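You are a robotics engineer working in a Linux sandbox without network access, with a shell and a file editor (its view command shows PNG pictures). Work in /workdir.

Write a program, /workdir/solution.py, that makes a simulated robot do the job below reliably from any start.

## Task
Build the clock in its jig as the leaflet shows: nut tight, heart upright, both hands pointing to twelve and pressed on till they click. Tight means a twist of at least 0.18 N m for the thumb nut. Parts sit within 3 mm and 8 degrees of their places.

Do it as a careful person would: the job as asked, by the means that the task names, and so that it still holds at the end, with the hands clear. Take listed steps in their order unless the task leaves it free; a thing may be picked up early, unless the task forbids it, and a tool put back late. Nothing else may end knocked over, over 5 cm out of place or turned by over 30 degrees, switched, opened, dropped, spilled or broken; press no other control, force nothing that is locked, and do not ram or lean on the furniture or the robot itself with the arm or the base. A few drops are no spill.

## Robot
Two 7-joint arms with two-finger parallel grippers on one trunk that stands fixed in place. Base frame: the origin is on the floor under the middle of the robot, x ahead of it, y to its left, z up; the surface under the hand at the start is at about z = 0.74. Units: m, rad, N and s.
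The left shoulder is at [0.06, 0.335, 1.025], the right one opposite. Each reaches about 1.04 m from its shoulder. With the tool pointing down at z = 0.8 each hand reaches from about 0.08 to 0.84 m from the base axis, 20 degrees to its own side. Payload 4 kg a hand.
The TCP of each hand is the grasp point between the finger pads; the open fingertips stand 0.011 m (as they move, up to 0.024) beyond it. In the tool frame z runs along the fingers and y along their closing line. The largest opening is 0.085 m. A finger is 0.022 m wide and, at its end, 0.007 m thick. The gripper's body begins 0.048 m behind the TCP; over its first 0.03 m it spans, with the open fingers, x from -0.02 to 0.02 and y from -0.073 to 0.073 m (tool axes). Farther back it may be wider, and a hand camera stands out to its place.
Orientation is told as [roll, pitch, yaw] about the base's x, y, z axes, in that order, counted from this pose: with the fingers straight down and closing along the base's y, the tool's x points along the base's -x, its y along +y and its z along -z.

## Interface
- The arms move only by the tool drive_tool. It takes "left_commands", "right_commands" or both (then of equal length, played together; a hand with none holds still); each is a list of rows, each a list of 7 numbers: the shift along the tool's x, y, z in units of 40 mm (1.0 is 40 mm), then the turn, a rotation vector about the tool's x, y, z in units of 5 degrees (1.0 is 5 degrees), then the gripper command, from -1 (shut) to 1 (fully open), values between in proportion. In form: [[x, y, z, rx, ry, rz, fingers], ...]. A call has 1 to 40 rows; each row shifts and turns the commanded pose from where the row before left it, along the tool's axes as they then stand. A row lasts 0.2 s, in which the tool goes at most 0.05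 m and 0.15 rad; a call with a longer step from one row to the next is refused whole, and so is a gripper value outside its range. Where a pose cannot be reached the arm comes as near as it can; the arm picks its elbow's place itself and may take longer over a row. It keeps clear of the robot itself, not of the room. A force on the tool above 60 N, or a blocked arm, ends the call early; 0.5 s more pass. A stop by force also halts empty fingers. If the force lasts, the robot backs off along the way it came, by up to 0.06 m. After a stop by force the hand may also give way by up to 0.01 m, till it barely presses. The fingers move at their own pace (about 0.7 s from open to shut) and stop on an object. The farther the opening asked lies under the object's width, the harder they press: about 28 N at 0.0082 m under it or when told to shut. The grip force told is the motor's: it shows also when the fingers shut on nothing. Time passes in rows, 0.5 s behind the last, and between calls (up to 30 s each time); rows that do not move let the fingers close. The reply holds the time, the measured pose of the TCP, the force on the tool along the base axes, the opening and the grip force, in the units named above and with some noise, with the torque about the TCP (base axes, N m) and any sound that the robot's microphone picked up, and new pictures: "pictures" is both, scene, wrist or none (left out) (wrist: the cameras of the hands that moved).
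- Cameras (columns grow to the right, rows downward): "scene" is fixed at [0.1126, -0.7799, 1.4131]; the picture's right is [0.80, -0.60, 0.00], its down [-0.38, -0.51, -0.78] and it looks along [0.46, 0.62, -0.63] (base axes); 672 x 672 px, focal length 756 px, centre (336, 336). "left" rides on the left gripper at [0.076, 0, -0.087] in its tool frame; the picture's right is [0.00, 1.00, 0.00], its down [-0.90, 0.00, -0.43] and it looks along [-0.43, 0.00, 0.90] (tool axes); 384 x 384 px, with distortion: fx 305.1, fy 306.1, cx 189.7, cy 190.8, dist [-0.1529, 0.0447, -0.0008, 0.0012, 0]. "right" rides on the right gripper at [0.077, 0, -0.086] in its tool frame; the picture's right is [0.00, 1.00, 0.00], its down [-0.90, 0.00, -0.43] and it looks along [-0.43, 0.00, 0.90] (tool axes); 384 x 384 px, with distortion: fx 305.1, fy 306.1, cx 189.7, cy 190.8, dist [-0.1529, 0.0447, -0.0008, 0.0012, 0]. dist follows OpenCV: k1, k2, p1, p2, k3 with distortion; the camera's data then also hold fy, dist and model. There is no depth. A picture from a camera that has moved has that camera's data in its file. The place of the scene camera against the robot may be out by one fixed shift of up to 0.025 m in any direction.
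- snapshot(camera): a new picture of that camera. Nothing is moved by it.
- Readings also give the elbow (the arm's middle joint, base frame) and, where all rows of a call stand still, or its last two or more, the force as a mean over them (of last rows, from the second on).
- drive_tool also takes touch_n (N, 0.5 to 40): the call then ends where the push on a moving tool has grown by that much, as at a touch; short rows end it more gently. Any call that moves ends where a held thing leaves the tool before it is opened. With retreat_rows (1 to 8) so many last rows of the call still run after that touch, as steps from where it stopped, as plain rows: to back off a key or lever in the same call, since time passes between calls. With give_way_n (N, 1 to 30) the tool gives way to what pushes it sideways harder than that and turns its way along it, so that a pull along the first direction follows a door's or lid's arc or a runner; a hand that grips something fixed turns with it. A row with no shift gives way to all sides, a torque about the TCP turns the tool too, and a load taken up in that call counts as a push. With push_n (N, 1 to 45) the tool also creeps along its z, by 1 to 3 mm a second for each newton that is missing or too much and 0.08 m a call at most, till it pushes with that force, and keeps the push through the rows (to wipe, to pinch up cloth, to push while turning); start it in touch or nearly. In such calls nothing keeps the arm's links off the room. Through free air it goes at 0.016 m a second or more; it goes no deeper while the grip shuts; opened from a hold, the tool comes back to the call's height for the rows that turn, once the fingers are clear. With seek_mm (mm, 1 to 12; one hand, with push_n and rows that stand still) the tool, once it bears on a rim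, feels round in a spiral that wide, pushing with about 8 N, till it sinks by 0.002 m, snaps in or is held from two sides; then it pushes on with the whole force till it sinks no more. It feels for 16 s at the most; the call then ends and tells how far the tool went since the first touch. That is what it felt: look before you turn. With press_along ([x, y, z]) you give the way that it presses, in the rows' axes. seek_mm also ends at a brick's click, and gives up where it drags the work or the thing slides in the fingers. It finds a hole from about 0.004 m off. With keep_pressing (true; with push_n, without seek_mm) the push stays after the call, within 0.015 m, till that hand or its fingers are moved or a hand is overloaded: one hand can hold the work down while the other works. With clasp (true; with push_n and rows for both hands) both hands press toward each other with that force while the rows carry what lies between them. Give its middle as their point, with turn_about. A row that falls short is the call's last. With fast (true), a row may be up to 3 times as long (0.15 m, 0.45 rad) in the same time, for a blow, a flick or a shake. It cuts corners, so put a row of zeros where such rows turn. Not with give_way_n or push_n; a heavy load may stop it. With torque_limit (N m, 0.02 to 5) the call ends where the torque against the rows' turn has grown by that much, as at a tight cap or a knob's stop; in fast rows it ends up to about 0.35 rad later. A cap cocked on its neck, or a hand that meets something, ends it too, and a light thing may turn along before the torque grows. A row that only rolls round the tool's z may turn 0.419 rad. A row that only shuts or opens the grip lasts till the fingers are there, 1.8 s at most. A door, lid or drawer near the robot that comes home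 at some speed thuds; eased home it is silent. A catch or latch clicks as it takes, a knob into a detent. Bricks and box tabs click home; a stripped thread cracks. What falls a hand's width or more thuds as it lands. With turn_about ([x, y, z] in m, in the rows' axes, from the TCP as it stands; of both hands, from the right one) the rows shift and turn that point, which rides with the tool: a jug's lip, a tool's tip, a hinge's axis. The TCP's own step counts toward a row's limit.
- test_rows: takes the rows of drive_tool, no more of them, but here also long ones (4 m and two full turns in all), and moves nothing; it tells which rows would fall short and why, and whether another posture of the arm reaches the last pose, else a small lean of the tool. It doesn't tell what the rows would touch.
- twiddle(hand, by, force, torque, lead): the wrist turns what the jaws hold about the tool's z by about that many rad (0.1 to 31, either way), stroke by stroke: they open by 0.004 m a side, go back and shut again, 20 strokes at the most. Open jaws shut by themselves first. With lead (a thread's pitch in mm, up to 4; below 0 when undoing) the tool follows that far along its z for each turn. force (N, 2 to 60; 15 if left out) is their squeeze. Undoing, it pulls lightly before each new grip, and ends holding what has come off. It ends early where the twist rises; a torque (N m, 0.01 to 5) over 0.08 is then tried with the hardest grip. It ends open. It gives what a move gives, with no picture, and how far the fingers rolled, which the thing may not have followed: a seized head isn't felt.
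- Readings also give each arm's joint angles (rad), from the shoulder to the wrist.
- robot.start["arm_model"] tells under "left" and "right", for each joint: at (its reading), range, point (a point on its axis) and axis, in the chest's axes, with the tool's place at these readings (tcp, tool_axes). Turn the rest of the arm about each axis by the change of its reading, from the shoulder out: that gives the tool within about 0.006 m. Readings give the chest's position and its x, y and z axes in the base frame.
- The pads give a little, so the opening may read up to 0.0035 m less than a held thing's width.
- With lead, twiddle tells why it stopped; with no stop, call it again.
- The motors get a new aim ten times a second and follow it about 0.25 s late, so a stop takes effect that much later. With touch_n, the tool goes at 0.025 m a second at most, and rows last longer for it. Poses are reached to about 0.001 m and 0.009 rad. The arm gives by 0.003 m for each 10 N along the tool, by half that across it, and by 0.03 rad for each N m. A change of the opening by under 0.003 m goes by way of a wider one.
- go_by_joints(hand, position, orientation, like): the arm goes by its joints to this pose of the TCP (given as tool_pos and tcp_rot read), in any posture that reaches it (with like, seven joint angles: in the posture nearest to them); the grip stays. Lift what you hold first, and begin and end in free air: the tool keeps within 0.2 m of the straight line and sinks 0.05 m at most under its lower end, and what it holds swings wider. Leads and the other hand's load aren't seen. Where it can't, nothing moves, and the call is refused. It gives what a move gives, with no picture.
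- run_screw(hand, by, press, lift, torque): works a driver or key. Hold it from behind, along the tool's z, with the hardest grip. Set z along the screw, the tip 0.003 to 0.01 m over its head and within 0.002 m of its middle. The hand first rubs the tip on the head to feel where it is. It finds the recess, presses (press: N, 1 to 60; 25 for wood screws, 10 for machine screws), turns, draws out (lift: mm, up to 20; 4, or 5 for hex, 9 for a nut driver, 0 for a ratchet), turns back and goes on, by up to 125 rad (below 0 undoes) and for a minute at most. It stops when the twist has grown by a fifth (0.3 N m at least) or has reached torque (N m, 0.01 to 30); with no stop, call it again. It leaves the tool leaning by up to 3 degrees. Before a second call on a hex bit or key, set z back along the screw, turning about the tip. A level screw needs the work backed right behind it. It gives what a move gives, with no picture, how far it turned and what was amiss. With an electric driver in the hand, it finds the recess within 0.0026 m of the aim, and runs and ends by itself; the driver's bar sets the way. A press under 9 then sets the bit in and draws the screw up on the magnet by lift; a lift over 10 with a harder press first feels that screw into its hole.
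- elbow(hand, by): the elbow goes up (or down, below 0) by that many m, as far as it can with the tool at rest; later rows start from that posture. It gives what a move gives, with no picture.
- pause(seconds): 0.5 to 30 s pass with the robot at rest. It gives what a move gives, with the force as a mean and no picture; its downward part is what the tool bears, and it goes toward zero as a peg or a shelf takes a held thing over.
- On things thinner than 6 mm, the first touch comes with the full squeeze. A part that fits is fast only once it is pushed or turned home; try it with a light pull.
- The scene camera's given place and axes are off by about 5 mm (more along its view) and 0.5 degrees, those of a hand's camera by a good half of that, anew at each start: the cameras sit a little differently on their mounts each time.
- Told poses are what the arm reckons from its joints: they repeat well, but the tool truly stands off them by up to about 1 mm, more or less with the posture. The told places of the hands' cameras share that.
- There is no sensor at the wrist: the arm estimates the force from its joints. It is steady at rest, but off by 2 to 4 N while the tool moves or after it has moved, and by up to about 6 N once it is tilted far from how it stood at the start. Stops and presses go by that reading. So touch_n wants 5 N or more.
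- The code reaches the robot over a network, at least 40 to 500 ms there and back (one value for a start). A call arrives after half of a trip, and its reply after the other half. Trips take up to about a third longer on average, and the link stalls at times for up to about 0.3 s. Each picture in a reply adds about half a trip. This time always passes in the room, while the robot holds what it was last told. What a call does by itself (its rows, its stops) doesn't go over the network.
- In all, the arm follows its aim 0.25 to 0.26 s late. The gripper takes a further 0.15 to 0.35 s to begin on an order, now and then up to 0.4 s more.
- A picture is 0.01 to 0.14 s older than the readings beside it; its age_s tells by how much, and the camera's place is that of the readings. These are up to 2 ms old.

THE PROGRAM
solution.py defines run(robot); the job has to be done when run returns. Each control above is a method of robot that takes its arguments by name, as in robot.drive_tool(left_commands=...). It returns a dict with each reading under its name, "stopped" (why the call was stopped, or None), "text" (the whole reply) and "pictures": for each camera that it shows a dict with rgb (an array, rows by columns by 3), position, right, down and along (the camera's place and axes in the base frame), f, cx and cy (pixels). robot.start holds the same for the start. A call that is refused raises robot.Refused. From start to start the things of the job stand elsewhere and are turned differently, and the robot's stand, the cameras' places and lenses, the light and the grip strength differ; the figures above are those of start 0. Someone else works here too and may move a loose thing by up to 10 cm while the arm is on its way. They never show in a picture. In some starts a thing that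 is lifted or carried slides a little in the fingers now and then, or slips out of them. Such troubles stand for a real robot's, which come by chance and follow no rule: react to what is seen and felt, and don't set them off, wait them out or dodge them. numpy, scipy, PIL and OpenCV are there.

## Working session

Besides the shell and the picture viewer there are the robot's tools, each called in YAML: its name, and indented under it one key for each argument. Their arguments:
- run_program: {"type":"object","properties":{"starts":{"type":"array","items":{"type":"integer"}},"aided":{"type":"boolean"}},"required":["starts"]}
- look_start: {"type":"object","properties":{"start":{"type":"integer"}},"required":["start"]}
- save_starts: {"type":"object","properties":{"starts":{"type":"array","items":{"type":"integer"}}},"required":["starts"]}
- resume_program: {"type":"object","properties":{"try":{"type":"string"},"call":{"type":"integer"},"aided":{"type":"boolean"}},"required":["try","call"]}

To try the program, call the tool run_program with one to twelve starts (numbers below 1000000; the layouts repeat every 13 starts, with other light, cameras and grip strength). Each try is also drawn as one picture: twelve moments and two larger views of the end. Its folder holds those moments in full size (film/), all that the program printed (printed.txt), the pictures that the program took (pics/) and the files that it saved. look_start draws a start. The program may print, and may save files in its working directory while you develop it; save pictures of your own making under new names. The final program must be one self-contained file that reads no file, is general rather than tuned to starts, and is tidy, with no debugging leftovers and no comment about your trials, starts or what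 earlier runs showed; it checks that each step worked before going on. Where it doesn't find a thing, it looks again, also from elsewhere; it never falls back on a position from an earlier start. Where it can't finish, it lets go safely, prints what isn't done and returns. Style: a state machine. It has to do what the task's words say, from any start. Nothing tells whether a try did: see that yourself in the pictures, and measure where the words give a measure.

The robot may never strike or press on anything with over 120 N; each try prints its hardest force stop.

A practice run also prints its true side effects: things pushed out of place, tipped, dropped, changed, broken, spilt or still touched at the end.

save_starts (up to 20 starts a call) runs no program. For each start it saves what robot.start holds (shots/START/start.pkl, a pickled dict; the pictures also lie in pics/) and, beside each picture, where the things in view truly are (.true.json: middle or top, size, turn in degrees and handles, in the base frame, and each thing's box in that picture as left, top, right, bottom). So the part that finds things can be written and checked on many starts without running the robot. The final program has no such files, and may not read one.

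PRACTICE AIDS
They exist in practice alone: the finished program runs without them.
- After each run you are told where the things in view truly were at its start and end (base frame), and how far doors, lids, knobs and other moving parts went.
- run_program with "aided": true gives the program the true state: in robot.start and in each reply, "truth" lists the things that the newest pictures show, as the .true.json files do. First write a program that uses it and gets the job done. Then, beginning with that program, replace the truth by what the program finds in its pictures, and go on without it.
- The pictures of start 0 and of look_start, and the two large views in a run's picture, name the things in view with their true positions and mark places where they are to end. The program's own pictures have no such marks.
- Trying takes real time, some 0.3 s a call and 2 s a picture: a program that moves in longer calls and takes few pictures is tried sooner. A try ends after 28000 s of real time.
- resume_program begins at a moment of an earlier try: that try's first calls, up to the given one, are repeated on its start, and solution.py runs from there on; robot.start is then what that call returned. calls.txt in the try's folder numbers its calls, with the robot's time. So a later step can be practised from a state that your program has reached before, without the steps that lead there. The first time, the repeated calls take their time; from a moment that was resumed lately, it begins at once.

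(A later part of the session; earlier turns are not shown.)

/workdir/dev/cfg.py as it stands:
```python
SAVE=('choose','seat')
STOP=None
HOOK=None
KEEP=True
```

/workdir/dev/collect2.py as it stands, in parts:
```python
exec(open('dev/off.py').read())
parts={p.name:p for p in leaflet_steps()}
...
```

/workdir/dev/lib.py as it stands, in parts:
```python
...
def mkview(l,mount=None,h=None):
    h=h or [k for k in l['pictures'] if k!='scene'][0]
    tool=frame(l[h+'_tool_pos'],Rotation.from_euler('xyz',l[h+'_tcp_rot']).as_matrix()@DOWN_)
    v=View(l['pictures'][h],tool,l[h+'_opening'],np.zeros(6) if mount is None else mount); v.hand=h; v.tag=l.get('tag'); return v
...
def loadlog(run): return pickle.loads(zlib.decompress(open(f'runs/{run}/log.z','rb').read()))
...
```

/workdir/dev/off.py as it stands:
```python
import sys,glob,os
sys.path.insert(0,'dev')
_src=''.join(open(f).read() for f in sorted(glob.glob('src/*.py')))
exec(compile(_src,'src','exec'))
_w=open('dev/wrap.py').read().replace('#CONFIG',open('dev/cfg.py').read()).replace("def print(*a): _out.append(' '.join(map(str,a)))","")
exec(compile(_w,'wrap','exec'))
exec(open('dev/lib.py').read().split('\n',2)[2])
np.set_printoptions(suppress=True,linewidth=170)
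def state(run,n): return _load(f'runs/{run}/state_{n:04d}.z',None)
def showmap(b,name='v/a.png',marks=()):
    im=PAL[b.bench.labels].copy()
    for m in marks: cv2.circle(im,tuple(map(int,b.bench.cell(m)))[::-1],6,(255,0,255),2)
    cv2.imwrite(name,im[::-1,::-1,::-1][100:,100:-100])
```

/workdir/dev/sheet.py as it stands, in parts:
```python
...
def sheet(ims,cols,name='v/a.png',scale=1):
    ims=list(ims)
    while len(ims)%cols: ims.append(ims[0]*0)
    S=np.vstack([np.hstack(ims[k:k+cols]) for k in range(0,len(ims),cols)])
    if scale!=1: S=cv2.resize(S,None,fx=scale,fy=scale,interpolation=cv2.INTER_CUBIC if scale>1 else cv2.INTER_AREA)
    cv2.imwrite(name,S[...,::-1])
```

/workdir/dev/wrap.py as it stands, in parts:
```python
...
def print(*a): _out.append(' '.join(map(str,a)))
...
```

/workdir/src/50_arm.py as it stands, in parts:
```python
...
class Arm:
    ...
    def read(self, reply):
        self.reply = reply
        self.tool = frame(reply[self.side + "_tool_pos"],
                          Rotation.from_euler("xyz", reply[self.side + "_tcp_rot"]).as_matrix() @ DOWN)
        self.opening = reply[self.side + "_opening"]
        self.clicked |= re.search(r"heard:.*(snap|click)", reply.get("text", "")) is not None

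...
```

```bash
cd /workdir && f(){ grep twiddle runs/$1/debug.txt | sed -E "s/twiddle \{'hand': 'right', //; s/'force': 15, //; s/'torque': 0.27//; s/the twist at the wrist/twist/; s/fingers rolled: //" | cut -c4-200; }; f 017_start43; echo; grep -h twiddle runs/01[3567]_*/debug.txt | sed -E 's/.*strokes: [0-9]+//' | sort | uniq -c; for r in 013_start11 015_start10 015_start11 015_start6 016_start2; do echo $r; f $r | tail -n +2; done
```

```text
#371 t1224.3 'by': 31, } [ 613.7 -178.9  815.7] F [-0.1, -0.8, 0.5] op 0.0355 15.533 | strokes: 6
#372 t1295.1 'by': 31, } [ 614.8 -179.5  816.4] F [-1.6, -0.3, 0.4] op 0.0355 15.708 | strokes: 6
#373 t1339.5 'by': 31, } [ 615.4 -177.7  820.8] F [-0.6, 1.1, 0.0] op 0.0047 6.283 | strokes: 3 | stopped: the grip shut on nothing
#374 t1401.3 'by': 31, } [ 613.4 -177.8  821.7] F [-1.2, -0.7, -0.7] op 0.0129 15.708 | strokes: 6
#375 t1472.1 'by': 31, } [ 613.7 -178.2  822.4] F [-0.9, -0.8, 0.4] op 0.0129 15.708 | strokes: 6
#376 t1542.6 'by': 31, } [ 613.4 -177.9  823.4] F [0.0, -0.4, 0.2] op 0.0129 15.708 | strokes: 6
#377 t1613.3 'by': 31, } [ 613.6 -177.7  823.7] F [-2.7, -0.7, -0.1] op 0.0129 15.708 | strokes: 6
#378 t1683.8 'by': 31, } [ 613.6 -178.   822.9] F [-2.3, -1.3, 0.6] op 0.0129 15.708 | strokes: 6
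#379 t1755.5 'by': 31, } [ 613.9 -179.5  822.9] F [-1.0, -1.2, 0.6] op 0.0129 15.708 | strokes: 6
#380 t1827.6 'by': 31, } [ 614.7 -178.7  822.2] F [-1.8, 0.4, 0.0] op 0.0129 15.708 | strokes: 6
#389 t1868.7 'by': -4, 'torque': 0.54} [ 614.6 -179.8  812.3] F [-2.9, 0.3, 0.5] op 0.0374 -3.997 | strokes: 3
#390 t1896.3 'by': 31, } [ 614.4 -180.3  811.9] F [-0.7, -0.8, 0.1] op 0.0355 4.084 | strokes: 4 | stopped: twist rose to the torque asked for
#391 t1907.5 'by': 31, } [ 614.2 -180.3  812.1] F [-1.0, -1.0, 0.4] op 0.0355 0.035 | strokes: 2 | stopped: twist rose to the torque asked for

     87 
      4  | stopped: the grip shut on nothing
     89  | stopped: the twist at the wrist rose to the torque asked for
013_start11
#77 t343.7 'by': 31, } [ 613.4 -279.4  808.9] F [-1.0, -0.3, -1.7] op 0.0377 2.478 | strokes: 3 | stopped: twist rose to the torque asked for
#78 t414.5 'by': 31, } [ 613.4 -279.1  809.1] F [-1.2, -2.0, 0.5] op 0.0364 12.915 | strokes: 6
#79 t451.4 'by': 31, } [ 613.2 -279.   809.2] F [-0.8, -0.7, 0.0] op 0.0357 4.049 | strokes: 4 | stopped: twist rose to the torque asked for
#80 t463.5 'by': 31, } [ 613.2 -279.   809.3] F [-0.5, -1.7, -0.2] op 0.0357 0.035 | strokes: 2 | stopped: twist rose to the torque asked for
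015_start10
#78 t361.5 'by': 31, } [ 614.5 -179.6  810.7] F [-1.3, 0.0, 0.7] op 0.0355 15.882 | strokes: 6
#79 t409.4 'by': 31, } [ 614.6 -180.   811.1] F [0.4, 0.5, -0.8] op 0.036 6.51 | strokes: 5 | stopped: twist rose to the torque asked for
#80 t447.7 'by': 31, } [ 614.  -179.5  811.2] F [-1.8, 0.2, -0.7] op 0.0368 3.456 | strokes: 5 | stopped: twist rose to the torque asked for
#81 t459.8 'by': 31, } [ 614.  -179.4  811.3] F [-0.7, 1.6, -1.1] op 0.036 0.035 | strokes: 2 | stopped: twist rose to the torque asked for
015_start11
#87 t389.6 'by': 31, } [ 613.8 -278.9  809.8] F [-0.6, -0.9, 1.3] op 0.0377 12.566 | strokes: 5
#88 t452.5 'by': 31, } [ 612.5 -278.7  809.7] F [-1.4, -1.0, 1.7] op 0.0367 9.652 | strokes: 6 | stopped: twist rose to the torque asked for
#89 t467.9 'by': 31, } [ 612.6 -278.8  810. ] F [0.8, -0.1, 0.2] op 0.0377 0.803 | strokes: 2 | stopped: twist rose to the torque asked for
#90 t479.5 'by': 31, } [ 612.6 -279.   810.1] F [0.4, 0.0, 1.9] op 0.0357 0.035 | strokes: 2 | stopped: twist rose to the torque asked for
015_start6
#123 t426.4 'by': 31, } [ 613.5 -279.5  808.8] F [1.0, 0.0, -1.4] op 0.0353 3.84 | strokes: 4 | stopped: twist rose to the torque asked for
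#124 t486.9 'by': 31, } [ 613.8 -279.9  809.1] F [0.9, 0.1, -1.5] op 0.0356 11.694 | strokes: 6
#125 t524.7 'by': 31, } [ 614.  -280.   809.2] F [2.0, 0.6, -0.6] op 0.0356 4.8 | strokes: 4 | stopped: twist rose to the torque asked for
#126 t536.4 'by': 31, } [ 613.9 -279.5  809.5] F [-0.5, -0.2, 0.0] op 0.0356 0.035 | strokes: 2 | stopped: twist rose to the torque asked for
016_start2
#86 t413.5 'by': 31, } [664.  -30.9 809.6] F [0.3, -0.9, -2.0] op 0.0377 8.727 | strokes: 7
#87 t483.1 'by': 31, } [664.5 -31.  809.4] F [1.7, -0.6, -2.4] op 0.0377 12.846 | strokes: 6 | stopped: twist rose to the torque asked for
#88 t494.8 'by': 31, } [664.6 -30.9 809.6] F [0.1, 0.0, -2.2] op 0.0357 0.035 | strokes: 2 | stopped: twist rose to the torque asked for
```

```bash
cd /workdir && grep -l -i "crack" runs/*/debug.txt; grep -E "^[A-Za-z]|^#.*(locate|survey|tighten)|search|cost" runs/017_start43/debug.txt | grep -v "^#" | sed -E 's/ iou.*//; s/ op[0-9.]+//; s/ [0-9.]+s$//' | cut -c1-150 | head -120
```

```text
   #25 search heart peg at 12 (672.0,-82.3,740.0 yaw51.4 lean0.0)
   cost 0.32 right grasp[671.7,-80.0,774.3,-174,0] put[493.7,15.9,774.3,-150,0] w20.0 final False
   #35 search heart peg at 12 (477.0,6.7,757.0 yaw71.8 lean90.0)
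   #37 search movement (477.4,37.5,740.0 yaw97.1 lean0.0)
   cost 0.06 right grasp[477.4,37.5,761.8,-83,0] put[613.6,-178.8,771.6,-180,-0] w56.0 final True
   #51 search dial (522.7,-397.7,739.6 yaw-61.7 lean0.0) ag 0.99
   cost 0.06 right grasp[522.7,-397.7,773.8,-195,0] put[613.5,-178.9,800.2,-133,0] w42.0 final True
SEAT dial: it does not go into its seat
   #86 search dial (489.2,-420.2,739.8 yaw-48.8 lean0.0) ag 0.99
   cost 0.05 right grasp[489.2,-420.2,774.0,-195,0] put[613.5,-178.9,800.2,-146,0] w42.0 final True
SEAT dial: it does not go into its seat
   #123 search dial (491.2,-419.5,739.6 yaw-22.4 lean0.0) ag 0.99
   cost 0.04 right grasp[491.2,-419.5,773.8,-195,0] put[613.5,-178.9,800.2,-173,0] w41.9 final True
SEAT dial: it does not go into its seat
   #159 search dial (489.3,-420.5,739.8 yaw-22.3 lean0.0) ag 0.97
   cost 0.04 right grasp[489.3,-420.5,774.0,-195,0] put[613.5,-178.9,800.2,-173,0] w41.9 final True
SEAT dial: it does not go into its seat
   #194 search dial (489.4,-420.6,739.7 yaw-22.0 lean0.0) ag 0.99
   cost 0.04 right grasp[489.4,-420.6,773.9,-195,0] put[613.5,-178.9,800.3,-173,0] w41.9 final True
SEAT dial: it does not go into its seat
   #229 search dial (491.8,-420.3,739.5 yaw-8.7 lean0.0) ag 1.00
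   cost 0.05 right grasp[491.8,-420.3,773.7,-195,0] put[613.5,-178.9,800.3,-186,0] w41.8 final True
SEAT dial: it does not go into its seat
   #264 search dial (490.5,-419.0,739.7 yaw8.9 lean0.0) ag 0.99
   cost 0.07 right grasp[490.5,-419.0,773.9,-195,0] put[613.5,-178.9,800.2,-204,0] w42.0 final True
SEAT dial: it does not go into its seat
   #300 search dial (491.2,-419.9,739.8 yaw22.9 lean0.0) ag 0.98
   cost 0.09 right grasp[491.2,-419.9,774.1,-195,0] put[613.5,-178.9,800.3,-218,0] w41.9 final True
the dial is not seen to be in its place
   #317 search thumb nut (758.7,250.5,740.0 yaw5.4 lean0.0)
   #319 search thumb nut (463.2,-72.1,753.9 yaw99.1 lean99.1)
   #321 search thumb nut (441.6,248.1,754.4 yaw31.2 lean102.9)
   #333 search thumb nut (758.5,250.5,740.0 yaw13.6 lean0.0)
   #335 search thumb nut (440.9,255.2,754.2 yaw157.7 lean100.5)
   #337 search thumb nut (465.1,-78.5,752.6 yaw113.1 lean90.0)
   #350 search thumb nut (758.9,250.5,740.0 yaw14.9 lean0.0)
   cost 1.05 left grasp[758.1,250.5,767.9,180,22] put[612.8,-179.7,821.1,134,22] w25.1 final True
the thumb nut is no longer where it was
   #356 search thumb nut (769.3,182.0,740.0 yaw8.6 lean0.0)
   cost 1.05 left grasp[768.5,182.2,767.9,165,22] put[612.9,-179.7,821.0,125,22] w25.8 final True
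TIGHTEN thumb nut: it is not down and tight
   #397 search square peg at 3 (396.9,199.3,740.0 yaw44.5 lean0.0)
   cost 0.00 right grasp[396.9,199.3,774.3,-135,0] put[611.9,-259.3,801.5,-181,0] w17.7 final True
   #413 search square peg at 6 (804.1,116.1,740.0 yaw61.9 lean0.0)
   cost 1.00 left grasp[802.2,117.1,776.6,152,22] put[532.8,-175.8,803.7,89,22] w17.7 final True
   #428 search square peg at 9 (812.2,188.4,740.0 yaw3.2 lean0.0)
   cost 1.00 left grasp[810.1,188.3,776.6,183,22] put[614.7,-101.0,802.9,178,22] w17.7 final True
   #455 search heart peg at 12 (585.4,-266.8,752.4 yaw169.2 lean90.0)
   #470 search heart peg at 12 (564.8,-278.3,747.7 yaw68.0 lean90.0)
PLAN heart peg at 12: there is no way to take it
   #475 search heart peg at 12 (564.7,-278.2,747.7 yaw68.0 lean90.0)
PLAN heart peg at 12: there is no way to take it
   #480 search heart peg at 12 (564.6,-278.5,747.7 yaw68.3 lean90.0)
PLAN heart peg at 12: there is no way to take it
   #485 search heart peg at 12 (564.6,-278.3,747.7 yaw68.1 lean90.0)
PLAN heart peg at 12: there is no way to take it
   #490 search heart peg at 12 (564.7,-278.6,747.8 yaw68.1 lean90.0)
PLAN heart peg at 12: there is no way to take it
   #495 search heart peg at 12 (564.7,-278.2,747.7 yaw67.6 lean90.0)
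PLAN heart peg at 12: there is no way to take it
   #500 search heart peg at 12 (564.5,-278.5,747.7 yaw68.4 lean90.0)
PLAN heart peg at 12: there is no way to take it
   #505 search heart peg at 12 (564.9,-278.3,747.8 yaw67.7 lean90.0)
PLAN heart peg at 12: there is no way to take it
   #510 search heart peg at 12 (564.5,-278.3,747.7 yaw68.1 lean90.0)
PLAN heart peg at 12: there is no way to take it
   #515 search heart peg at 12 (564.5,-278.5,747.7 yaw68.5 lean90.0)
PLAN heart peg at 12: there is no way to take it
   #520 search heart peg at 12 (564.7,-278.2,747.8 yaw68.4 lean90.0)
PLAN heart peg at 12: there is no way to take it
   #525 search heart peg at 12 (564.7,-278.2,747.7 yaw68.2 lean90.0)
PLAN heart peg at 12: there is no way to take it
   #530 search heart peg at 12 (564.6,-278.2,747.7 yaw68.3 lean90.0)
PLAN heart peg at 12: there is no way to take it
   #535 search heart peg at 12 (564.9,-278.5,747.8 yaw68.6 lean90.0)
PLAN heart peg at 12: there is no way to take it
   #540 search heart peg at 12 (564.9,-278.4,747.8 yaw67.4 lean90.0)
   #543 search heart peg at 12 (564.7,-278.3,747.8 yaw67.7 lean90.0)
PLAN heart peg at 12: there is no way to take it
Not done: fit the heart peg at 12, fit the teal peg at 5, fit the green peg at 4, fit the yellow peg at 2, fit the orange peg at 1, fit the brown peg 
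```

```bash
cd /workdir && sed -n 12,50p runs/017_start43/debug.txt | cut -c1-170; cat > /tmp/a.py <<'E'
exec(open('dev/off.py').read())
L={l['n']:l for l in loadlog('017_start43')}
ims=[]
ns=[n for n in sorted(L) if 24<=n<=56]
print(ns)
for n in ns[:15]:
    im=cv2.resize(np.uint8(mkview(L[n]).rgb),(256,256),interpolation=cv2.INTER_AREA); cv2.putText(im,str(n),(4,16),0,0.6,(0,0,0),2); ims.append(im)
sheet(ims,5)
E
python3 /tmp/a.py
```

```text
   #23 fit LEAFLET (812.3,-167.9,739.7 yaw0.2 lean60.0) ag 0.69 d[ 4.8 -4.6  0. ] w[-0. -0. -0.]
   #23 fit LEAFLET (812.3,-166.9,739.7 yaw0.1 lean60.0) ag 0.62 d[  4.8 -18.7   0. ] w[ 0. -0. -0.]
#23 t84.3 locate heart peg at 12 (94)
   #25 search heart peg at 12 (672.0,-82.3,740.0 yaw51.4 lean0.0) iou 0.93 ag 0.98 paint True 1.9s
#25 t91.2 plan heart peg at 12 (104)
   cost 0.32 right grasp[671.7,-80.0,774.3,-174,0] put[493.7,15.9,774.3,-150,0] w20.0 op29.0 final False 0.2s
#25 t91.2 grasp heart peg at 12 (104)
   #26 fit HEART (671.9,-82.7,740.0 yaw51.4 lean0.0) ag 0.93 d[-0.1 -0.4  0. ] w[ 0. -0.  0.]
   #28 fit HEART (672.4,-81.6,740.2 yaw48.6 lean0.2) ag 0.89 d[0.4 1.2 0. ] w[-0.   0.  -2.7]
   opening 20.3 tool-put 
#29 t104.0 set_down heart peg at 12 (117)
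   #30 hold d[0.3 0.  0.1] w[-0.  -0.1  0. ] lean 0 ag 0.92 1.1s 
   #31 t110.0 drive_tool {'touch_n': 6} [493.7  17.4 820.3] F [-1.3, 0.5, 1.2] op 0.0203 stopped in row 4 (right): TOUCH
#33 t113.5 locate heart peg at 12 (130)
   #35 search heart peg at 12 (477.0,6.7,757.0 yaw71.8 lean90.0) iou 0.67 ag 0.50 paint True 2.2s
#35 t118.0 plan heart peg at 12 (138)
#35 t118.0 locate movement (139)
   #37 search movement (477.4,37.5,740.0 yaw97.1 lean0.0) iou 0.80 ag 0.83 paint True 2.8s
#37 t125.1 plan movement (149)
   cost 0.06 right grasp[477.4,37.5,761.8,-83,0] put[613.6,-178.8,771.6,-180,-0] w56.0 op65.0 final True 0.1s
#37 t125.1 grasp movement (149)
   #38 fit MOVEMENT (477.7,36.8,739.7 yaw97.1 lean0.0) ag 0.75 d[ 0.3 -0.7 -0.3] w[-0.   0.   0.1]
   #40 fit MOVEMENT (477.2,36.3,740.0 yaw97.0 lean0.1) ag 0.75 d[-0.3 -0.3  0. ] w[-0.   0.   0.2]
   opening 56.2 tool-put 
#41 t138.7 align movement (163)
   #42 hold d[-1.4 -0.6  0.3] w[-0.   0.1  0. ] lean 0 ag 0.68 0.4s 
   #42 fit JIG (613.6,-178.9,739.9 yaw0.2 lean0.0) ag 0.78 d[-0.  -0.   0.2] w[0.  0.  0.1]
#43 t144.9 seat movement (173)
   #44 t152.8 drive_tool {'touch_n': 6} [ 614.2 -180.   771.8] F [-0.6, -0.5, 1.8] op 0.0562 stopped in row 34 (right): TOUCH
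   #45 t154.2 drive_tool {'push_n': 8} [ 614.3 -179.9  771.7] F [-2.7, -1.1, 7.7] op 0.0562 
   opening 56.2 tool-put [-0.5 -0.1 -0.3]
#45 t154.2 check movement (185)
   #49 fit MOVEMENT (613.5,-178.9,750.2 yaw0.3 lean0.0) ag 0.74 d[-0.1 -0.1  0.5] w[0.  0.  0.1]
#49 t163.5 locate dial (196)
   #51 search dial (522.7,-397.7,739.6 yaw-61.7 lean0.0) ag 0.99 0.2s
#51 t169.1 plan dial (202)
   cost 0.06 right grasp[522.7,-397.7,773.8,-195,0] put[613.5,-178.9,800.2,-133,0] w42.0 op51.0 final True 0.2s
#51 t169.1 grasp dial (202)
   #52 fit DIAL (522.6,-397.8,739.5 yaw-61.7 lean0.0) ag 0.97 d[-0.1 -0.1 -0.1] w[ 0.  0. -0.]
[24, 25, 26, 28, 30, 33, 34, 35, 36, 37, 38, 40, 42, 47, 48, 49, 50, 51, 52, 54, 56]
```

View /workdir/v/a.png

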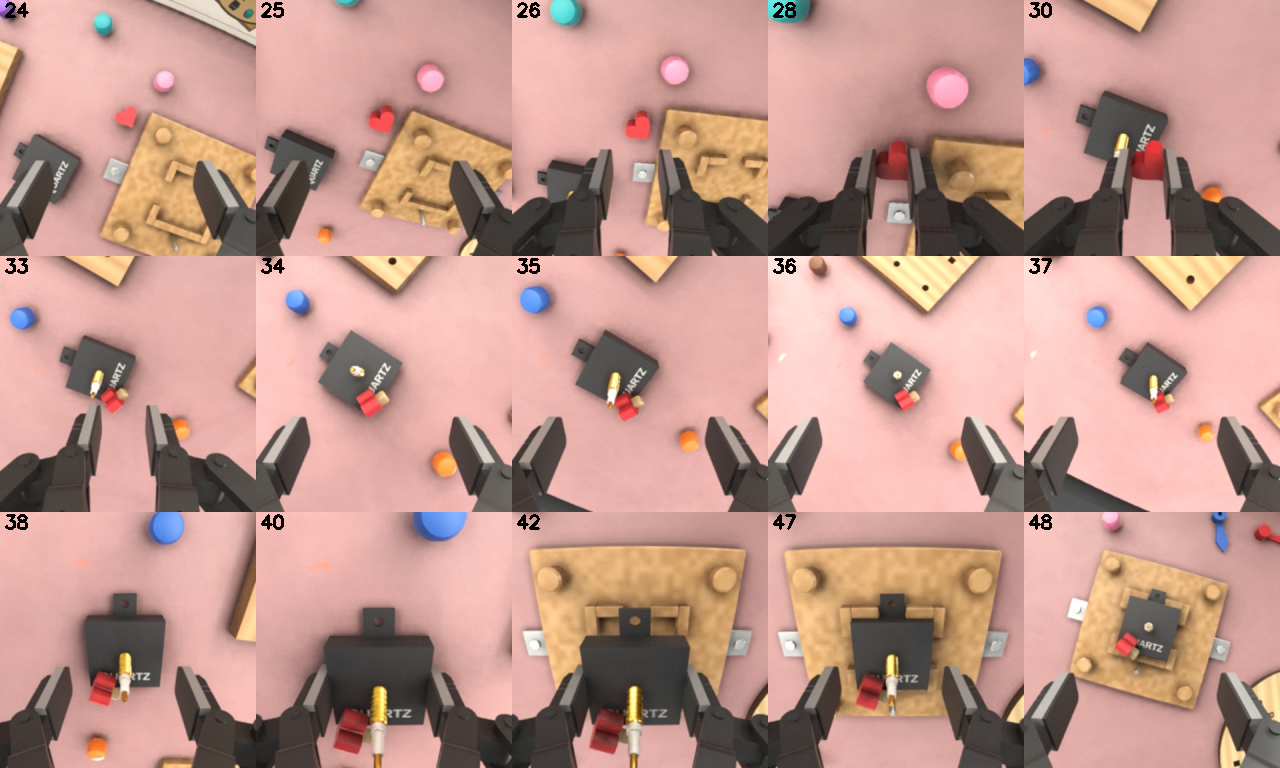

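```bash
cd /workdir && grep -E "search thumb nut" runs/017_start43/debug.txt | cut -c1-140; sed -n '/^#300/,/^#317/p' runs/017_start43/debug.txt | cut -c1-170; ls runs/017_start36 runs/017_start44 | grep state | tr '\n' ' ' | cut -c1-900; cat > /tmp/a.py <<'E'
exec(open('dev/off.py').read())
ims=[]
for run,ns in (('017_start43',(316,317,332,333,470)),('017_start44',(126,151,152,175,176)),('017_start36',(302,303))):
    L={l['n']:l for l in loadlog(run)}
    for n in ns:
        if n not in L: continue
        v=mkview(L[n]); im=cv2.resize(np.uint8(v.rgb[70:300,77:307]),(256,256)); cv2.putText(im,run[-2:]+'#'+str(n),(4,16),0,0.6,(0,0,0),2); ims.append(im)
sheet(ims,5)
E
python3 /tmp/a.py
```

```text
   #317 search thumb nut (758.7,250.5,740.0 yaw5.4 lean0.0) iou 0.81 ag 0.89 paint False 0.2s
   #319 search thumb nut (463.2,-72.1,753.9 yaw99.1 lean99.1) iou 0.62 ag 0.32 paint False 0.2s
   #321 search thumb nut (441.6,248.1,754.4 yaw31.2 lean102.9) iou 0.65 ag 0.28 paint False 0.3s
   #333 search thumb nut (758.5,250.5,740.0 yaw13.6 lean0.0) iou 0.83 ag 0.94 paint False 0.3s
   #335 search thumb nut (440.9,255.2,754.2 yaw157.7 lean100.5) iou 0.68 ag 0.34 paint False 0.3s
   #337 search thumb nut (465.1,-78.5,752.6 yaw113.1 lean90.0) iou 0.61 ag 0.30 paint False 0.3s
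   #350 search thumb nut (758.9,250.5,740.0 yaw14.9 lean0.0) iou 0.83 ag 0.91 paint True 0.3s
   #356 search thumb nut (769.3,182.0,740.0 yaw8.6 lean0.0) iou 0.79 ag 0.95 paint True 0.3s
#300 t941.4 plan dial (1470)
   cost 0.09 right grasp[491.2,-419.9,774.1,-195,0] put[613.5,-178.9,800.3,-218,0] w41.9 op50.9 final True 0.1s
#300 t941.4 grasp dial (1471)
   #301 fit DIAL (491.1,-420.0,739.7 yaw22.9 lean0.0) ag 0.97 d[-0.  -0.1 -0.1] w[ 0.  0. -0.]
   #303 fit DIAL (491.5,-419.1,739.7 yaw22.8 lean0.2) ag 0.92 d[0.3 1.  0. ] w[-0.   0.  -0.2]
   opening 40.6 tool-put 
#304 t951.4 align dial (1482)
   #305 hold d[-0.3  0.5  0.1] w[ 0.  -0.1  0. ] lean 0 ag 0.97 0.9s 
#306 t957.4 seat dial (1491)
   #308 t968.4 drive_tool {'touch_n': 6} [ 613.1 -179.1  802.2] F [-1.3, -1.1, -0.1] op 0.0406 stopped in row 7 (right): TOUCH
   #309 t969.9 drive_tool {'push_n': 8} [ 613.5 -179.2  801.3] F [-2.4, -1.0, 6.1] op 0.0406 
   opening 40.6 tool-put [0.4 0.1 1.3]
#309 t969.9 check dial (1506)
   #313 fit DIAL (613.5,-180.6,767.5 yaw-1.3 lean0.0) ag 0.54 d[-0.  -1.7  1.5] w[ 0.   0.  -1.4]
the dial is not seen to be in its place
#313 t980.4 locate dial (1518)
   #315 fit DIAL (613.3,-180.3,767.8 yaw-1.3 lean0.0) ag 0.61 d[-0.1 -1.4  1.8] w[ 0.   0.  -1.4]
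#315 t985.9 plan dial (1524)
#315 t985.9 locate thumb nut (1525)
   #317 search thumb nut (758.7,250.5,740.0 yaw5.4 lean0.0) iou 0.81 ag 0.89 paint False 0.2s
   #319 search thumb nut (463.2,-72.1,753.9 yaw99.1 lean99.1) iou 0.62 ag 0.32 paint False 0.2s
   #321 search thumb nut (441.6,248.1,754.4 yaw31.2 lean102.9) iou 0.65 ag 0.28 paint False 0.3s
#321 t1004.1 survey thumb nut (1546)
#331 t1037.2 locate thumb nut (1582)
   #333 search thumb nut (758.5,250.5,740.0 yaw13.6 lean0.0) iou 0.83 ag 0.94 paint False 0.3s
   #335 search thumb nut (440.9,255.2,754.2 yaw157.7 lean100.5) iou 0.68 ag 0.34 paint False 0.3s
   #337 search thumb nut (465.1,-78.5,752.6 yaw113.1 lean90.0) iou 0.61 ag 0.30 paint False 0.3s
#337 t1054.1 survey thumb nut (1602)
#348 t1085.5 locate thumb nut (1635)
   #350 search thumb nut (758.9,250.5,740.0 yaw14.9 lean0.0) iou 0.83 ag 0.91 paint True 0.3s
#350 t1092.1 plan thumb nut (1642)
   cost 1.05 left grasp[758.1,250.5,767.9,180,22] put[612.8,-179.7,821.1,134,22] w25.1 op34.1 final True 0.2s
#350 t1092.1 grasp thumb nut (1642)
   #352 fit NUT (758.9,250.5,740.0 yaw14.9 lean0.0) ag 0.00 d[0. 0. 0.] w[0. 0. 0.]
the thumb nut is no longer where it was
   opening 33.9 tool-put 
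#352 t1101.7 locate thumb nut (1650)
   #356 search thumb nut (769.3,182.0,740.0 yaw8.6 lean0.0) iou 0.79 ag 0.95 paint True 0.3s
#356 t1115.3 plan thumb nut (1665)
   cost 1.05 left grasp[768.5,182.2,767.9,165,22] put[612.9,-179.7,821.0,125,22] w25.8 op34.8 final True 0.1s
#356 t1115.3 grasp thumb nut (1665)
   #358 fit NUT (769.9,180.3,739.9 yaw8.5 lean0.0) ag 0.94 d[ 0.6 -1.6 -0.1] w[ 0.  -0.  -0.1]
   #360 fit NUT (769.6,179.3,740.1 yaw7.8 lean0.1) ag 0.91 d[-0.1 -0.7  0. ] w[-0.  -0.  -0.9]
   opening 25.0 tool-put 
#361 t1131.8 align thumb nut (1680)
   #362 hold d[-0.4 -0.1  0.8] w[-0.  -0.3  0. ] lean 0 ag 0.90 0.2s 
   #362 fit DIAL (613.9,-181.3,767.8 yaw-1.1 lean0.0) ag 0.76 d[ 0.5 -1.  -0. ] w[0.  0.  0.2]
#363 t1138.4 seat thumb nut (1689)
   #364 t1145.7 drive_tool {'touch_n': 6} [ 614.2 -180.5  818. ] F [-1.4, 0.5, 4.7] op 0.025 stopped in row 31 (left): TOUCH
   #365 t1147.2 drive_tool {'push_n': 4} [ 614.  -180.5  818.8] F [-2.2, -0.3, 1.4] op 0.025 
   opening 25.0 tool-put [-0.2  0.3 -2. ]
#365 t1147.2 check thumb nut (1700)
   #367 fit DIAL (614.2,-180.7,768.0 yaw-1.2 lean0.0) ag 0.78 d[0.3 0.7 0.2] w[ 0.   0.  -0.1]
   #367 fit NUT (614.3,-180.3,790.4 yaw-1.5 lean0.0) ag 0.76 d[ 0.1  0.4 -2.9] w[ 0.   0.  -0.3]
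#367 t1150.5 tighten thumb nut (1704)
   #371 t1224.3 twiddle {'hand': 'right', 'by': 31, 'force': 15, 'torque': 0.27} [ 613.7 -178.9  815.7] F [-0.1, -0.8, 0.5] op 0.0355 fingers rolled: 15.533 | strokes: 6
   #372 t1295.1 twiddle {'hand': 'right', 'by': 31, 'force': 15, 'torque': 0.27} [ 614.8 -179.5  816.4] F [-1.6, -0.3, 0.4] op 0.0355 fingers rolled: 15.708 | strokes: 6
   #373 t1339.5 twiddle {'hand': 'right', 'by': 31, 'force': 15, 'torque': 0.27} [ 615.4 -177.7  820.8] F [-0.6, 1.1, 0.0] op 0.0047 fingers rolled: 6.283 | strokes: 3 | 
   #374 t1401.3 twiddle {'hand': 'right', 'by': 31, 'force': 15, 'torque': 0.27} [ 613.4 -177.8  821.7] F [-1.2, -0.7, -0.7] op 0.0129 fingers rolled: 15.708 | strokes: 6
   #375 t1472.1 twiddle {'hand': 'right', 'by': 31, 'force': 15, 'torque': 0.27} [ 613.7 -178.2  822.4] F [-0.9, -0.8, 0.4] op 0.0129 fingers rolled: 15.708 | strokes: 6
   #376 t1542.6 twiddle {'hand': 'right', 'by': 31, 'force': 15, 'torque': 0.27} [ 613.4 -177.9  823.4] F [0.0, -0.4, 0.2] op 0.0129 fingers rolled: 15.708 | strokes: 6
   #377 t1613.3 twiddle {'hand': 'right', 'by': 31, 'force': 15, 'torque': 0.27} [ 613.6 -177.7  823.7] F [-2.7, -0.7, -0.1] op 0.0129 fingers rolled: 15.708 | strokes: 6
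   #378 t1683.8 twiddle {'hand': 'right', 'by': 31, 'force': 15, 'torque': 0.27} [ 613.6 -178.   822.9] F [-2.3, -1.3, 0.6] op 0.0129 fingers rolled: 15.708 | strokes: 6
   #379 t1755.5 twiddle {'hand': 'right', 'by': 31, 'force': 15, 'torque': 0.27} [ 613.9 -179.5  822.9] F [-1.0, -1.2, 0.6] op 0.0129 fingers rolled: 15.708 | strokes: 6
   #380 t1827.6 twiddle {'hand': 'right', 'by': 31, 'force': 15, 'torque': 0.27} [ 614.7 -178.7  822.2] F [-1.8, 0.4, 0.0] op 0.0129 fingers rolled: 15.708 | strokes: 6
   #384 fit DIAL (612.9,-179.1,765.9 yaw-0.4 lean0.0) ag 1.00 d[-1.3  1.5 -2.1] w[0.  0.  0.8]
   #384 fit NUT (613.3,-178.8,785.3 yaw2.7 lean0.0) ag 0.72 d[ 0.4  0.4 -2.8] w[0.  0.  3.1]
TIGHTEN thumb nut: it is not down and tight
#384 t1840.3 recover thumb nut (2578)
#386 t1842.8 tighten thumb nut (2580)
   #389 t1868.7 twiddle {'hand': 'right', 'by': -4, 'force': 15, 'torque': 0.54} [ 614.6 -179.8  812.3] F [-2.9, 0.3, 0.5] op 0.0374 fingers rolled: -3.997 | strokes: 3
   #390 t1896.3 twiddle {'hand': 'right', 'by': 31, 'force': 15, 'torque': 0.27} [ 614.4 -180.3  811.9] F [-0.7, -0.8, 0.1] op 0.0355 fingers rolled: 4.084 | strokes: 4 |
   #391 t1907.5 twiddle {'hand': 'right', 'by': 31, 'force': 15, 'torque': 0.27} [ 614.2 -180.3  812.1] F [-1.0, -1.0, 0.4] op 0.0355 fingers rolled: 0.035 | strokes: 2 |
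   #395 fit DIAL (613.4,-179.3,765.8 yaw-1.1 lean0.0) ag 0.98 d[ 0.5 -0.1 -0.1] w[ 0.   0.  -0.7]
   #395 fit NUT (613.3,-179.1,785.4 yaw6.1 lean0.0) ag 0.80 d[-0.1  0.2 -2.7] w[0.  0.  7.2]
   opening 85.0 tool-put [-256.   700.   198.9]
#395 t1916.2 locate square peg at 3 (2699)
   #397 search square peg at 3 (396.9,199.3,740.0 yaw44.5 lean0.0) iou 0.87 ag 0.92 paint True 0.7s
#397 t1923.2 plan square peg at 3 (2708)
   cost 0.00 right grasp[396.9,199.3,774.3,-135,0] put[611.9,-259.3,801.5,-181,0] w17.7 op26.7 final True 0.1s
#397 t1923.2 grasp square peg at 3 (2708)
   #398 fit SQUARE (397.1,199.5,739.9 yaw44.4 lean0.0) ag 0.97 d[ 0.1  0.1 -0.1] w[-0.  -0.  -0.1]
   #400 fit SQUARE (396.1,200.3,739.9 yaw44.9 lean0.2) ag 0.98 d[-1.  1.  0.] w[-0.   0.   0.6]
   opening 17.9 tool-put 
#401 t1932.7 align square peg at 3 (2718)
   #402 hold d[-1.3  0.1 -0.1] w[ 0.  -1.8  0. ] lean 2 ag 0.99 0.4s 
   #402 fit DIAL (612.7,-179.2,765.8 yaw-1.2 lean0.0) ag 0.90 d[-0.7  0.   0.1] w[ 0.   0.  -0.1]
#403 t1940.7 seat square peg at 3 (2729)
   #404 t1948.5 drive_tool {'touch_n': 6} [ 613.4 -260.4  808.6] F [-0.6, -0.4, 2.4] op 0.0179 stopped in row 34 (right): TOUCH
   #405 t1950.4 drive_tool {'touch_n': 6} [ 613.3 -260.5  808.5] F [-0.9, -0.7, 2.2] op 0.0179 stopped in row 6 (right): TOUCH
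   #406 t1951.8 drive_tool {'push_n': 8} [ 613.6 -260.6  808.1] F [-2.9, -0.9, 8.4] op 0.0179 
   #407 t1956.4 drive_tool {'push_n': 10, 'seek_mm': 4} [ 611.3 -259.9  801.1] F [-0.2, -1.3, 1.6] op 0.0179 the right tool went since the first touch: [-0.0023, 0.0006, 
   #408 t1957.8 drive_tool {'push_n': 8} [ 611.6 -260.   800.9] F [-3.0, -1.0, 9.1] op 0.0179 
   opening 17.9 tool-put [-0.1  0.5 -0.4]
#408 t1957.8 check square peg at 3 (2750)
   #410 fit DIAL (612.8,-179.1,765.6 yaw-0.8 lean0.0) ag 0.92 d[ 0.1  0.1 -0.2] w[0.  0.  0.3]
   #410 fit SQUARE (611.8,-259.1,766.7 yaw-1.6 lean0.0) ag 0.99 d[ 0.2  0.  -0.4] w[ 0.   0.  -0.8]
#410 t1961.8 locate square peg at 6 (2755)
   #413 search square peg at 6 (804.1,116.1,740.0 yaw61.9 lean0.0) iou 0.87 ag 0.86 paint True 0.6s
#413 t1973.9 plan square peg at 6 (2767)
   cost 1.00 left grasp[802.2,117.1,776.6,152,22] put[532.8,-175.8,803.7,89,22] w17.7 op26.7 final True 0.1s
#413 t1973.9 grasp square peg at 6 (2767)
   #415 fit SQUARE (805.1,114.5,740.0 yaw60.7 lean0.0) ag 0.84 d[ 1.  -1.5  0. ] w[-0.  -0.  -1.2]
   #417 fit SQUARE (804.4,113.1,740.0 yaw60.8 lean0.2) ag 0.85 d[-0.3 -0.8  0. ] w[-0.   0.   0.1]
   opening 17.9 tool-put 
#418 t1991.4 align square peg at 6 (2783)
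   #419 hold d[-0.5 -0.6  0.3] w[ 0.   1.1 -0. ] lean 1 ag 0.99 0.4s 
   #419 fit DIAL (614.0,-180.7,764.9 yaw-1.3 lean0.0) ag 1.00 d[ 1.3 -1.5 -0.7] w[ 0.   0.  -0.4]
#420 t1998.4 seat square peg at 6 (2793)
   #421 t2006.1 drive_tool {'touch_n': 6} [ 534.6 -175.9  811.7] F [-1.6, -1.8, 5.9] op 0.0179 stopped in row 34 (left): TOUCH
   #423 t2010.4 drive_tool {'push_n': 8} [ 534.3 -177.2  803.6] F [-2.2, -0.6, 8.5] op 0.0179 
   opening 17.9 tool-put [-0.1  0.  -0.4]
#423 t2010.4 check square peg at 6 (2811)
   #425 fit DIAL (614.6,-181.0,764.8 yaw-1.6 lean0.0) ag 0.91 d[ 0.5 -0.4 -0.2] w[ 0.   0.  -0.4]
   #425 fit SQUARE (534.8,-178.6,765.8 yaw-1.6 lean0.0) ag 1.00 d[ 0.1  0.2 -0.5] w[ 0.  0. -0.]
#425 t2014.5 locate square peg at 9 (2817)
   #428 search square peg at 9 (812.2,188.4,740.0 yaw3.2 lean0.0) iou 0.85 ag 0.88 paint True 0.8s
#428 t2027.5 plan square peg at 9 (2830)
   cost 1.00 left grasp[810.1,188.3,776.6,183,22] put[614.7,-101.0,802.9,178,22] w17.7 op26.7 final True 0.1s
#428 t2027.5 grasp square peg at 9 (2830)
   #430 fit SQUARE (812.7,187.4,740.0 yaw2.7 lean0.0) ag 0.98 d[ 0.4 -1.  -0. ] w[ 0.   0.  -0.5]
   #432 fit SQUARE (813.4,185.6,741.0 yaw2.0 lean0.1) ag 0.98 d[ 0.8 -1.4  0. ] w[-0.   0.  -0.4]
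   opening 17.9 tool-put 
#433 t2044.8 align square peg at 9 (2848)
   #434 hold d[-0.4  0.2  0.1] w[-0.  -0.7  0. ] lean 1 ag 0.99 0.3s 
   #434 fit DIAL (613.6,-180.7,764.3 yaw-1.6 lean0.0) ag 1.00 d[-1.   0.3 -0.5] w[0. 0. 0.]
#435 t2051.0 seat square peg at 9 (2859)
   #436 t2059.9 drive_tool {'touch_n': 6} [612.9 -99.7 806. ] F [-2.9, -3.9, 4.1] op 0.0179 stopped in row 39 (left): TOUCH
   #438 t2063.7 drive_tool {'push_n': 8} [612.9 -99.6 803.3] F [-3.1, -4.5, 7.5] op 0.0179 
   opening 17.9 tool-put [ 0.1 -0.5  1.1]
#438 t2063.7 check square peg at 9 (2876)
   #440 fit DIAL (613.6,-180.3,764.2 yaw-1.4 lean0.0) ag 0.94 d[ 0.1  0.5 -0.1] w[0.  0.  0.2]
   #440 fit SQUARE (615.5,-100.3,765.4 yaw-2.1 lean0.0) ag 0.79 d[-0.1  0.  -0.3] w[ 0.   0.  -0.6]
#440 t2067.6 locate heart peg at 12 (2881)
#442 t2076.3 survey heart peg at 12 (2890)
#452 t2107.3 locate heart peg at 12 (2926)
   #455 search heart peg at 12 (585.4,-266.8,752.4 yaw169.2 lean90.0) iou 0.81 ag 0.32 paint True 3.4s
#457 t2129.5 survey heart peg at 12 (2956)
#468 t2160.7 locate heart peg at 12 (2998)
   #470 search heart peg at 12 (564.8,-278.3,747.7 yaw68.0 lean90.0) iou 0.74 ag 0.61 paint True 1.0s
#470 t2167.7 plan heart peg at 12 (3006)
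PLAN heart peg at 12: there is no way to take it
#470 t2167.7 recover heart peg at 12 (3006)
#473 t2173.3 locate heart peg at 12 (3012)
   #475 search heart peg at 12 (564.7,-278.2,747.7 yaw68.0 lean90.0) iou 0.74 ag 0.64 paint True 1.8s
#475 t2179.8 plan heart peg at 12 (3022)
PLAN heart peg at 12: there is no way to take it
#475 t2179.8 recover heart peg at 12 (3022)
#478 t2186.4 locate heart peg at 12 (3028)
   #480 search heart peg at 12 (564.6,-278.5,747.7 yaw68.3 lean90.0) iou 0.74 ag 0.67 paint True 2.0s
#480 t2192.8 plan heart peg at 12 (3037)
PLAN heart peg at 12: there is no way to take it
#480 t2192.8 recover heart peg at 12 (3037)
#483 t2199.6 locate heart peg at 12 (3043)
   #485 search heart peg at 12 (564.6,-278.3,747.7 yaw68.1 lean90.0) iou 0.75 ag 0.59 paint True 1.4s
#485 t2205.8 plan heart peg at 12 (3051)
PLAN heart peg at 12: there is no way to take it
#485 t2205.8 recover heart peg at 12 (3051)
#488 t2212.0 locate heart peg at 12 (3057)
   #490 search heart peg at 12 (564.7,-278.6,747.8 yaw68.1 lean90.0) iou 0.72 ag 0.71 paint True 1.9s
#490 t2218.3 plan heart peg at 12 (3065)
PLAN heart peg at 12: there is no way to take it
#490 t2218.3 recover heart peg at 12 (3066)
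#493 t2224.9 locate heart peg at 12 (3072)
   #495 search heart peg at 12 (564.7,-278.2,747.7 yaw67.6 lean90.0) iou 0.75 ag 0.64 paint True 1.2s
#495 t2231.1 plan heart peg at 12 (3079)
PLAN heart peg at 12: there is no way to take it
#495 t2231.1 recover heart peg at 12 (3079)
#498 t2237.0 locate heart peg at 12 (3085)
   #500 search heart peg at 12 (564.5,-278.5,747.7 yaw68.4 lean90.0) iou 0.74 ag 0.58 paint True 1.2s
#500 t2243.3 plan heart peg at 12 (3093)
PLAN heart peg at 12: there is no way to take it
#500 t2243.3 recover heart peg at 12 (3093)
#503 t2249.2 locate heart peg at 12 (3099)
   #505 search heart peg at 12 (564.9,-278.3,747.8 yaw67.7 lean90.0) iou 0.76 ag 0.67 paint True 1.2s
#505 t2255.5 plan heart peg at 12 (3107)
PLAN heart peg at 12: there is no way to take it
#505 t2255.5 recover heart peg at 12 (3107)
#508 t2261.4 locate heart peg at 12 (3113)
   #510 search heart peg at 12 (564.5,-278.3,747.7 yaw68.1 lean90.0) iou 0.74 ag 0.59 paint True 1.0s
#510 t2267.7 plan heart peg at 12 (3120)
PLAN heart peg at 12: there is no way to take it
#510 t2267.7 recover heart peg at 12 (3121)
#513 t2273.4 locate heart peg at 12 (3126)
   #515 search heart peg at 12 (564.5,-278.5,747.7 yaw68.5 lean90.0) iou 0.74 ag 0.53 paint True 1.4s
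#515 t2279.7 plan heart peg at 12 (3134)
PLAN heart peg at 12: there is no way to take it
#515 t2279.7 recover heart peg at 12 (3134)
#518 t2285.9 locate heart peg at 12 (3140)
   #520 search heart peg at 12 (564.7,-278.2,747.8 yaw68.4 lean90.0) iou 0.74 ag 0.63 paint True 1.7s
#520 t2292.3 plan heart peg at 12 (3148)
PLAN heart peg at 12: there is no way to take it
#520 t2292.3 recover heart peg at 12 (3148)
#523 t2298.7 locate heart peg at 12 (3154)
   #525 search heart peg at 12 (564.7,-278.2,747.7 yaw68.2 lean90.0) iou 0.75 ag 0.69 paint True 2.2s
#525 t2305.1 plan heart peg at 12 (3163)
PLAN heart peg at 12: there is no way to take it
#525 t2305.1 recover heart peg at 12 (3163)
#528 t2312.0 locate heart peg at 12 (3170)
   #530 search heart peg at 12 (564.6,-278.2,747.7 yaw68.3 lean90.0) iou 0.74 ag 0.64 paint True 1.4s
#530 t2318.3 plan heart peg at 12 (3177)
PLAN heart peg at 12: there is no way to take it
#530 t2318.3 recover heart peg at 12 (3177)
#533 t2324.4 locate heart peg at 12 (3183)
   #535 search heart peg at 12 (564.9,-278.5,747.8 yaw68.6 lean90.0) iou 0.73 ag 0.62 paint True 1.9s
#535 t2330.8 plan heart peg at 12 (3192)
PLAN heart peg at 12: there is no way to take it
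#535 t2330.8 recover heart peg at 12 (3192)
#538 t2337.5 locate heart peg at 12 (3198)
   #540 search heart peg at 12 (564.9,-278.4,747.8 yaw67.4 lean90.0) iou 0.76 ag 0.64 paint True 1.0s
#540 t2343.7 plan heart peg at 12 (3205)
#540 t2343.7 locate green peg at 4 (3205)
#541 t2347.0 locate heart peg at 12 (3209)
   #543 search heart peg at 12 (564.7,-278.3,747.8 yaw67.7 lean90.0) iou 0.74 ag 0.66 paint True 1.7s
#543 t2353.3 plan heart peg at 12 (3217)
PLAN heart peg at 12: there is no way to take it
#543 t2353.3 finish heart peg at 12 (3217)
Not done: fit the heart peg at 12, fit the teal peg at 5, fit the green peg at 4, fit the yellow peg at 2, fit the orange peg at 1, fit the brown peg at 11, fit the pink 
state_0023.z state_0036.z state_0037.z state_0082.z state_0090.z state_0096.z state_0104.z state_0111.z state_0119.z state_0123.z state_0133.z state_0142.z state_0146.z state_0155.z state_0159.z state_0178.z state_0182.z state_0190.z state_0195.z state_0203.z state_0207.z state_0215.z state_0219.z state_0227.z state_0232.z state_0240.z state_0244.z state_0253.z state_0258.z state_0267.z state_0272.z state_0281.z state_0286.z state_0296.z state_0301.z state_0306.z state_0311.z state_0316.z state_0321.z state_0326.z state_0331.z state_0336.z state_0341.z state_0346.z state_0351.z state_0356.z state_0361.z state_0366.z state_0371.z state_0023.z state_0025.z state_0037.z state_0045.z state_0051.z state_0059.z state_0066.z state_0074.z state_0078.z state_0088.z state_0099.z state_0109.z state_0113.z state_0121.z state_0125.z 
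```

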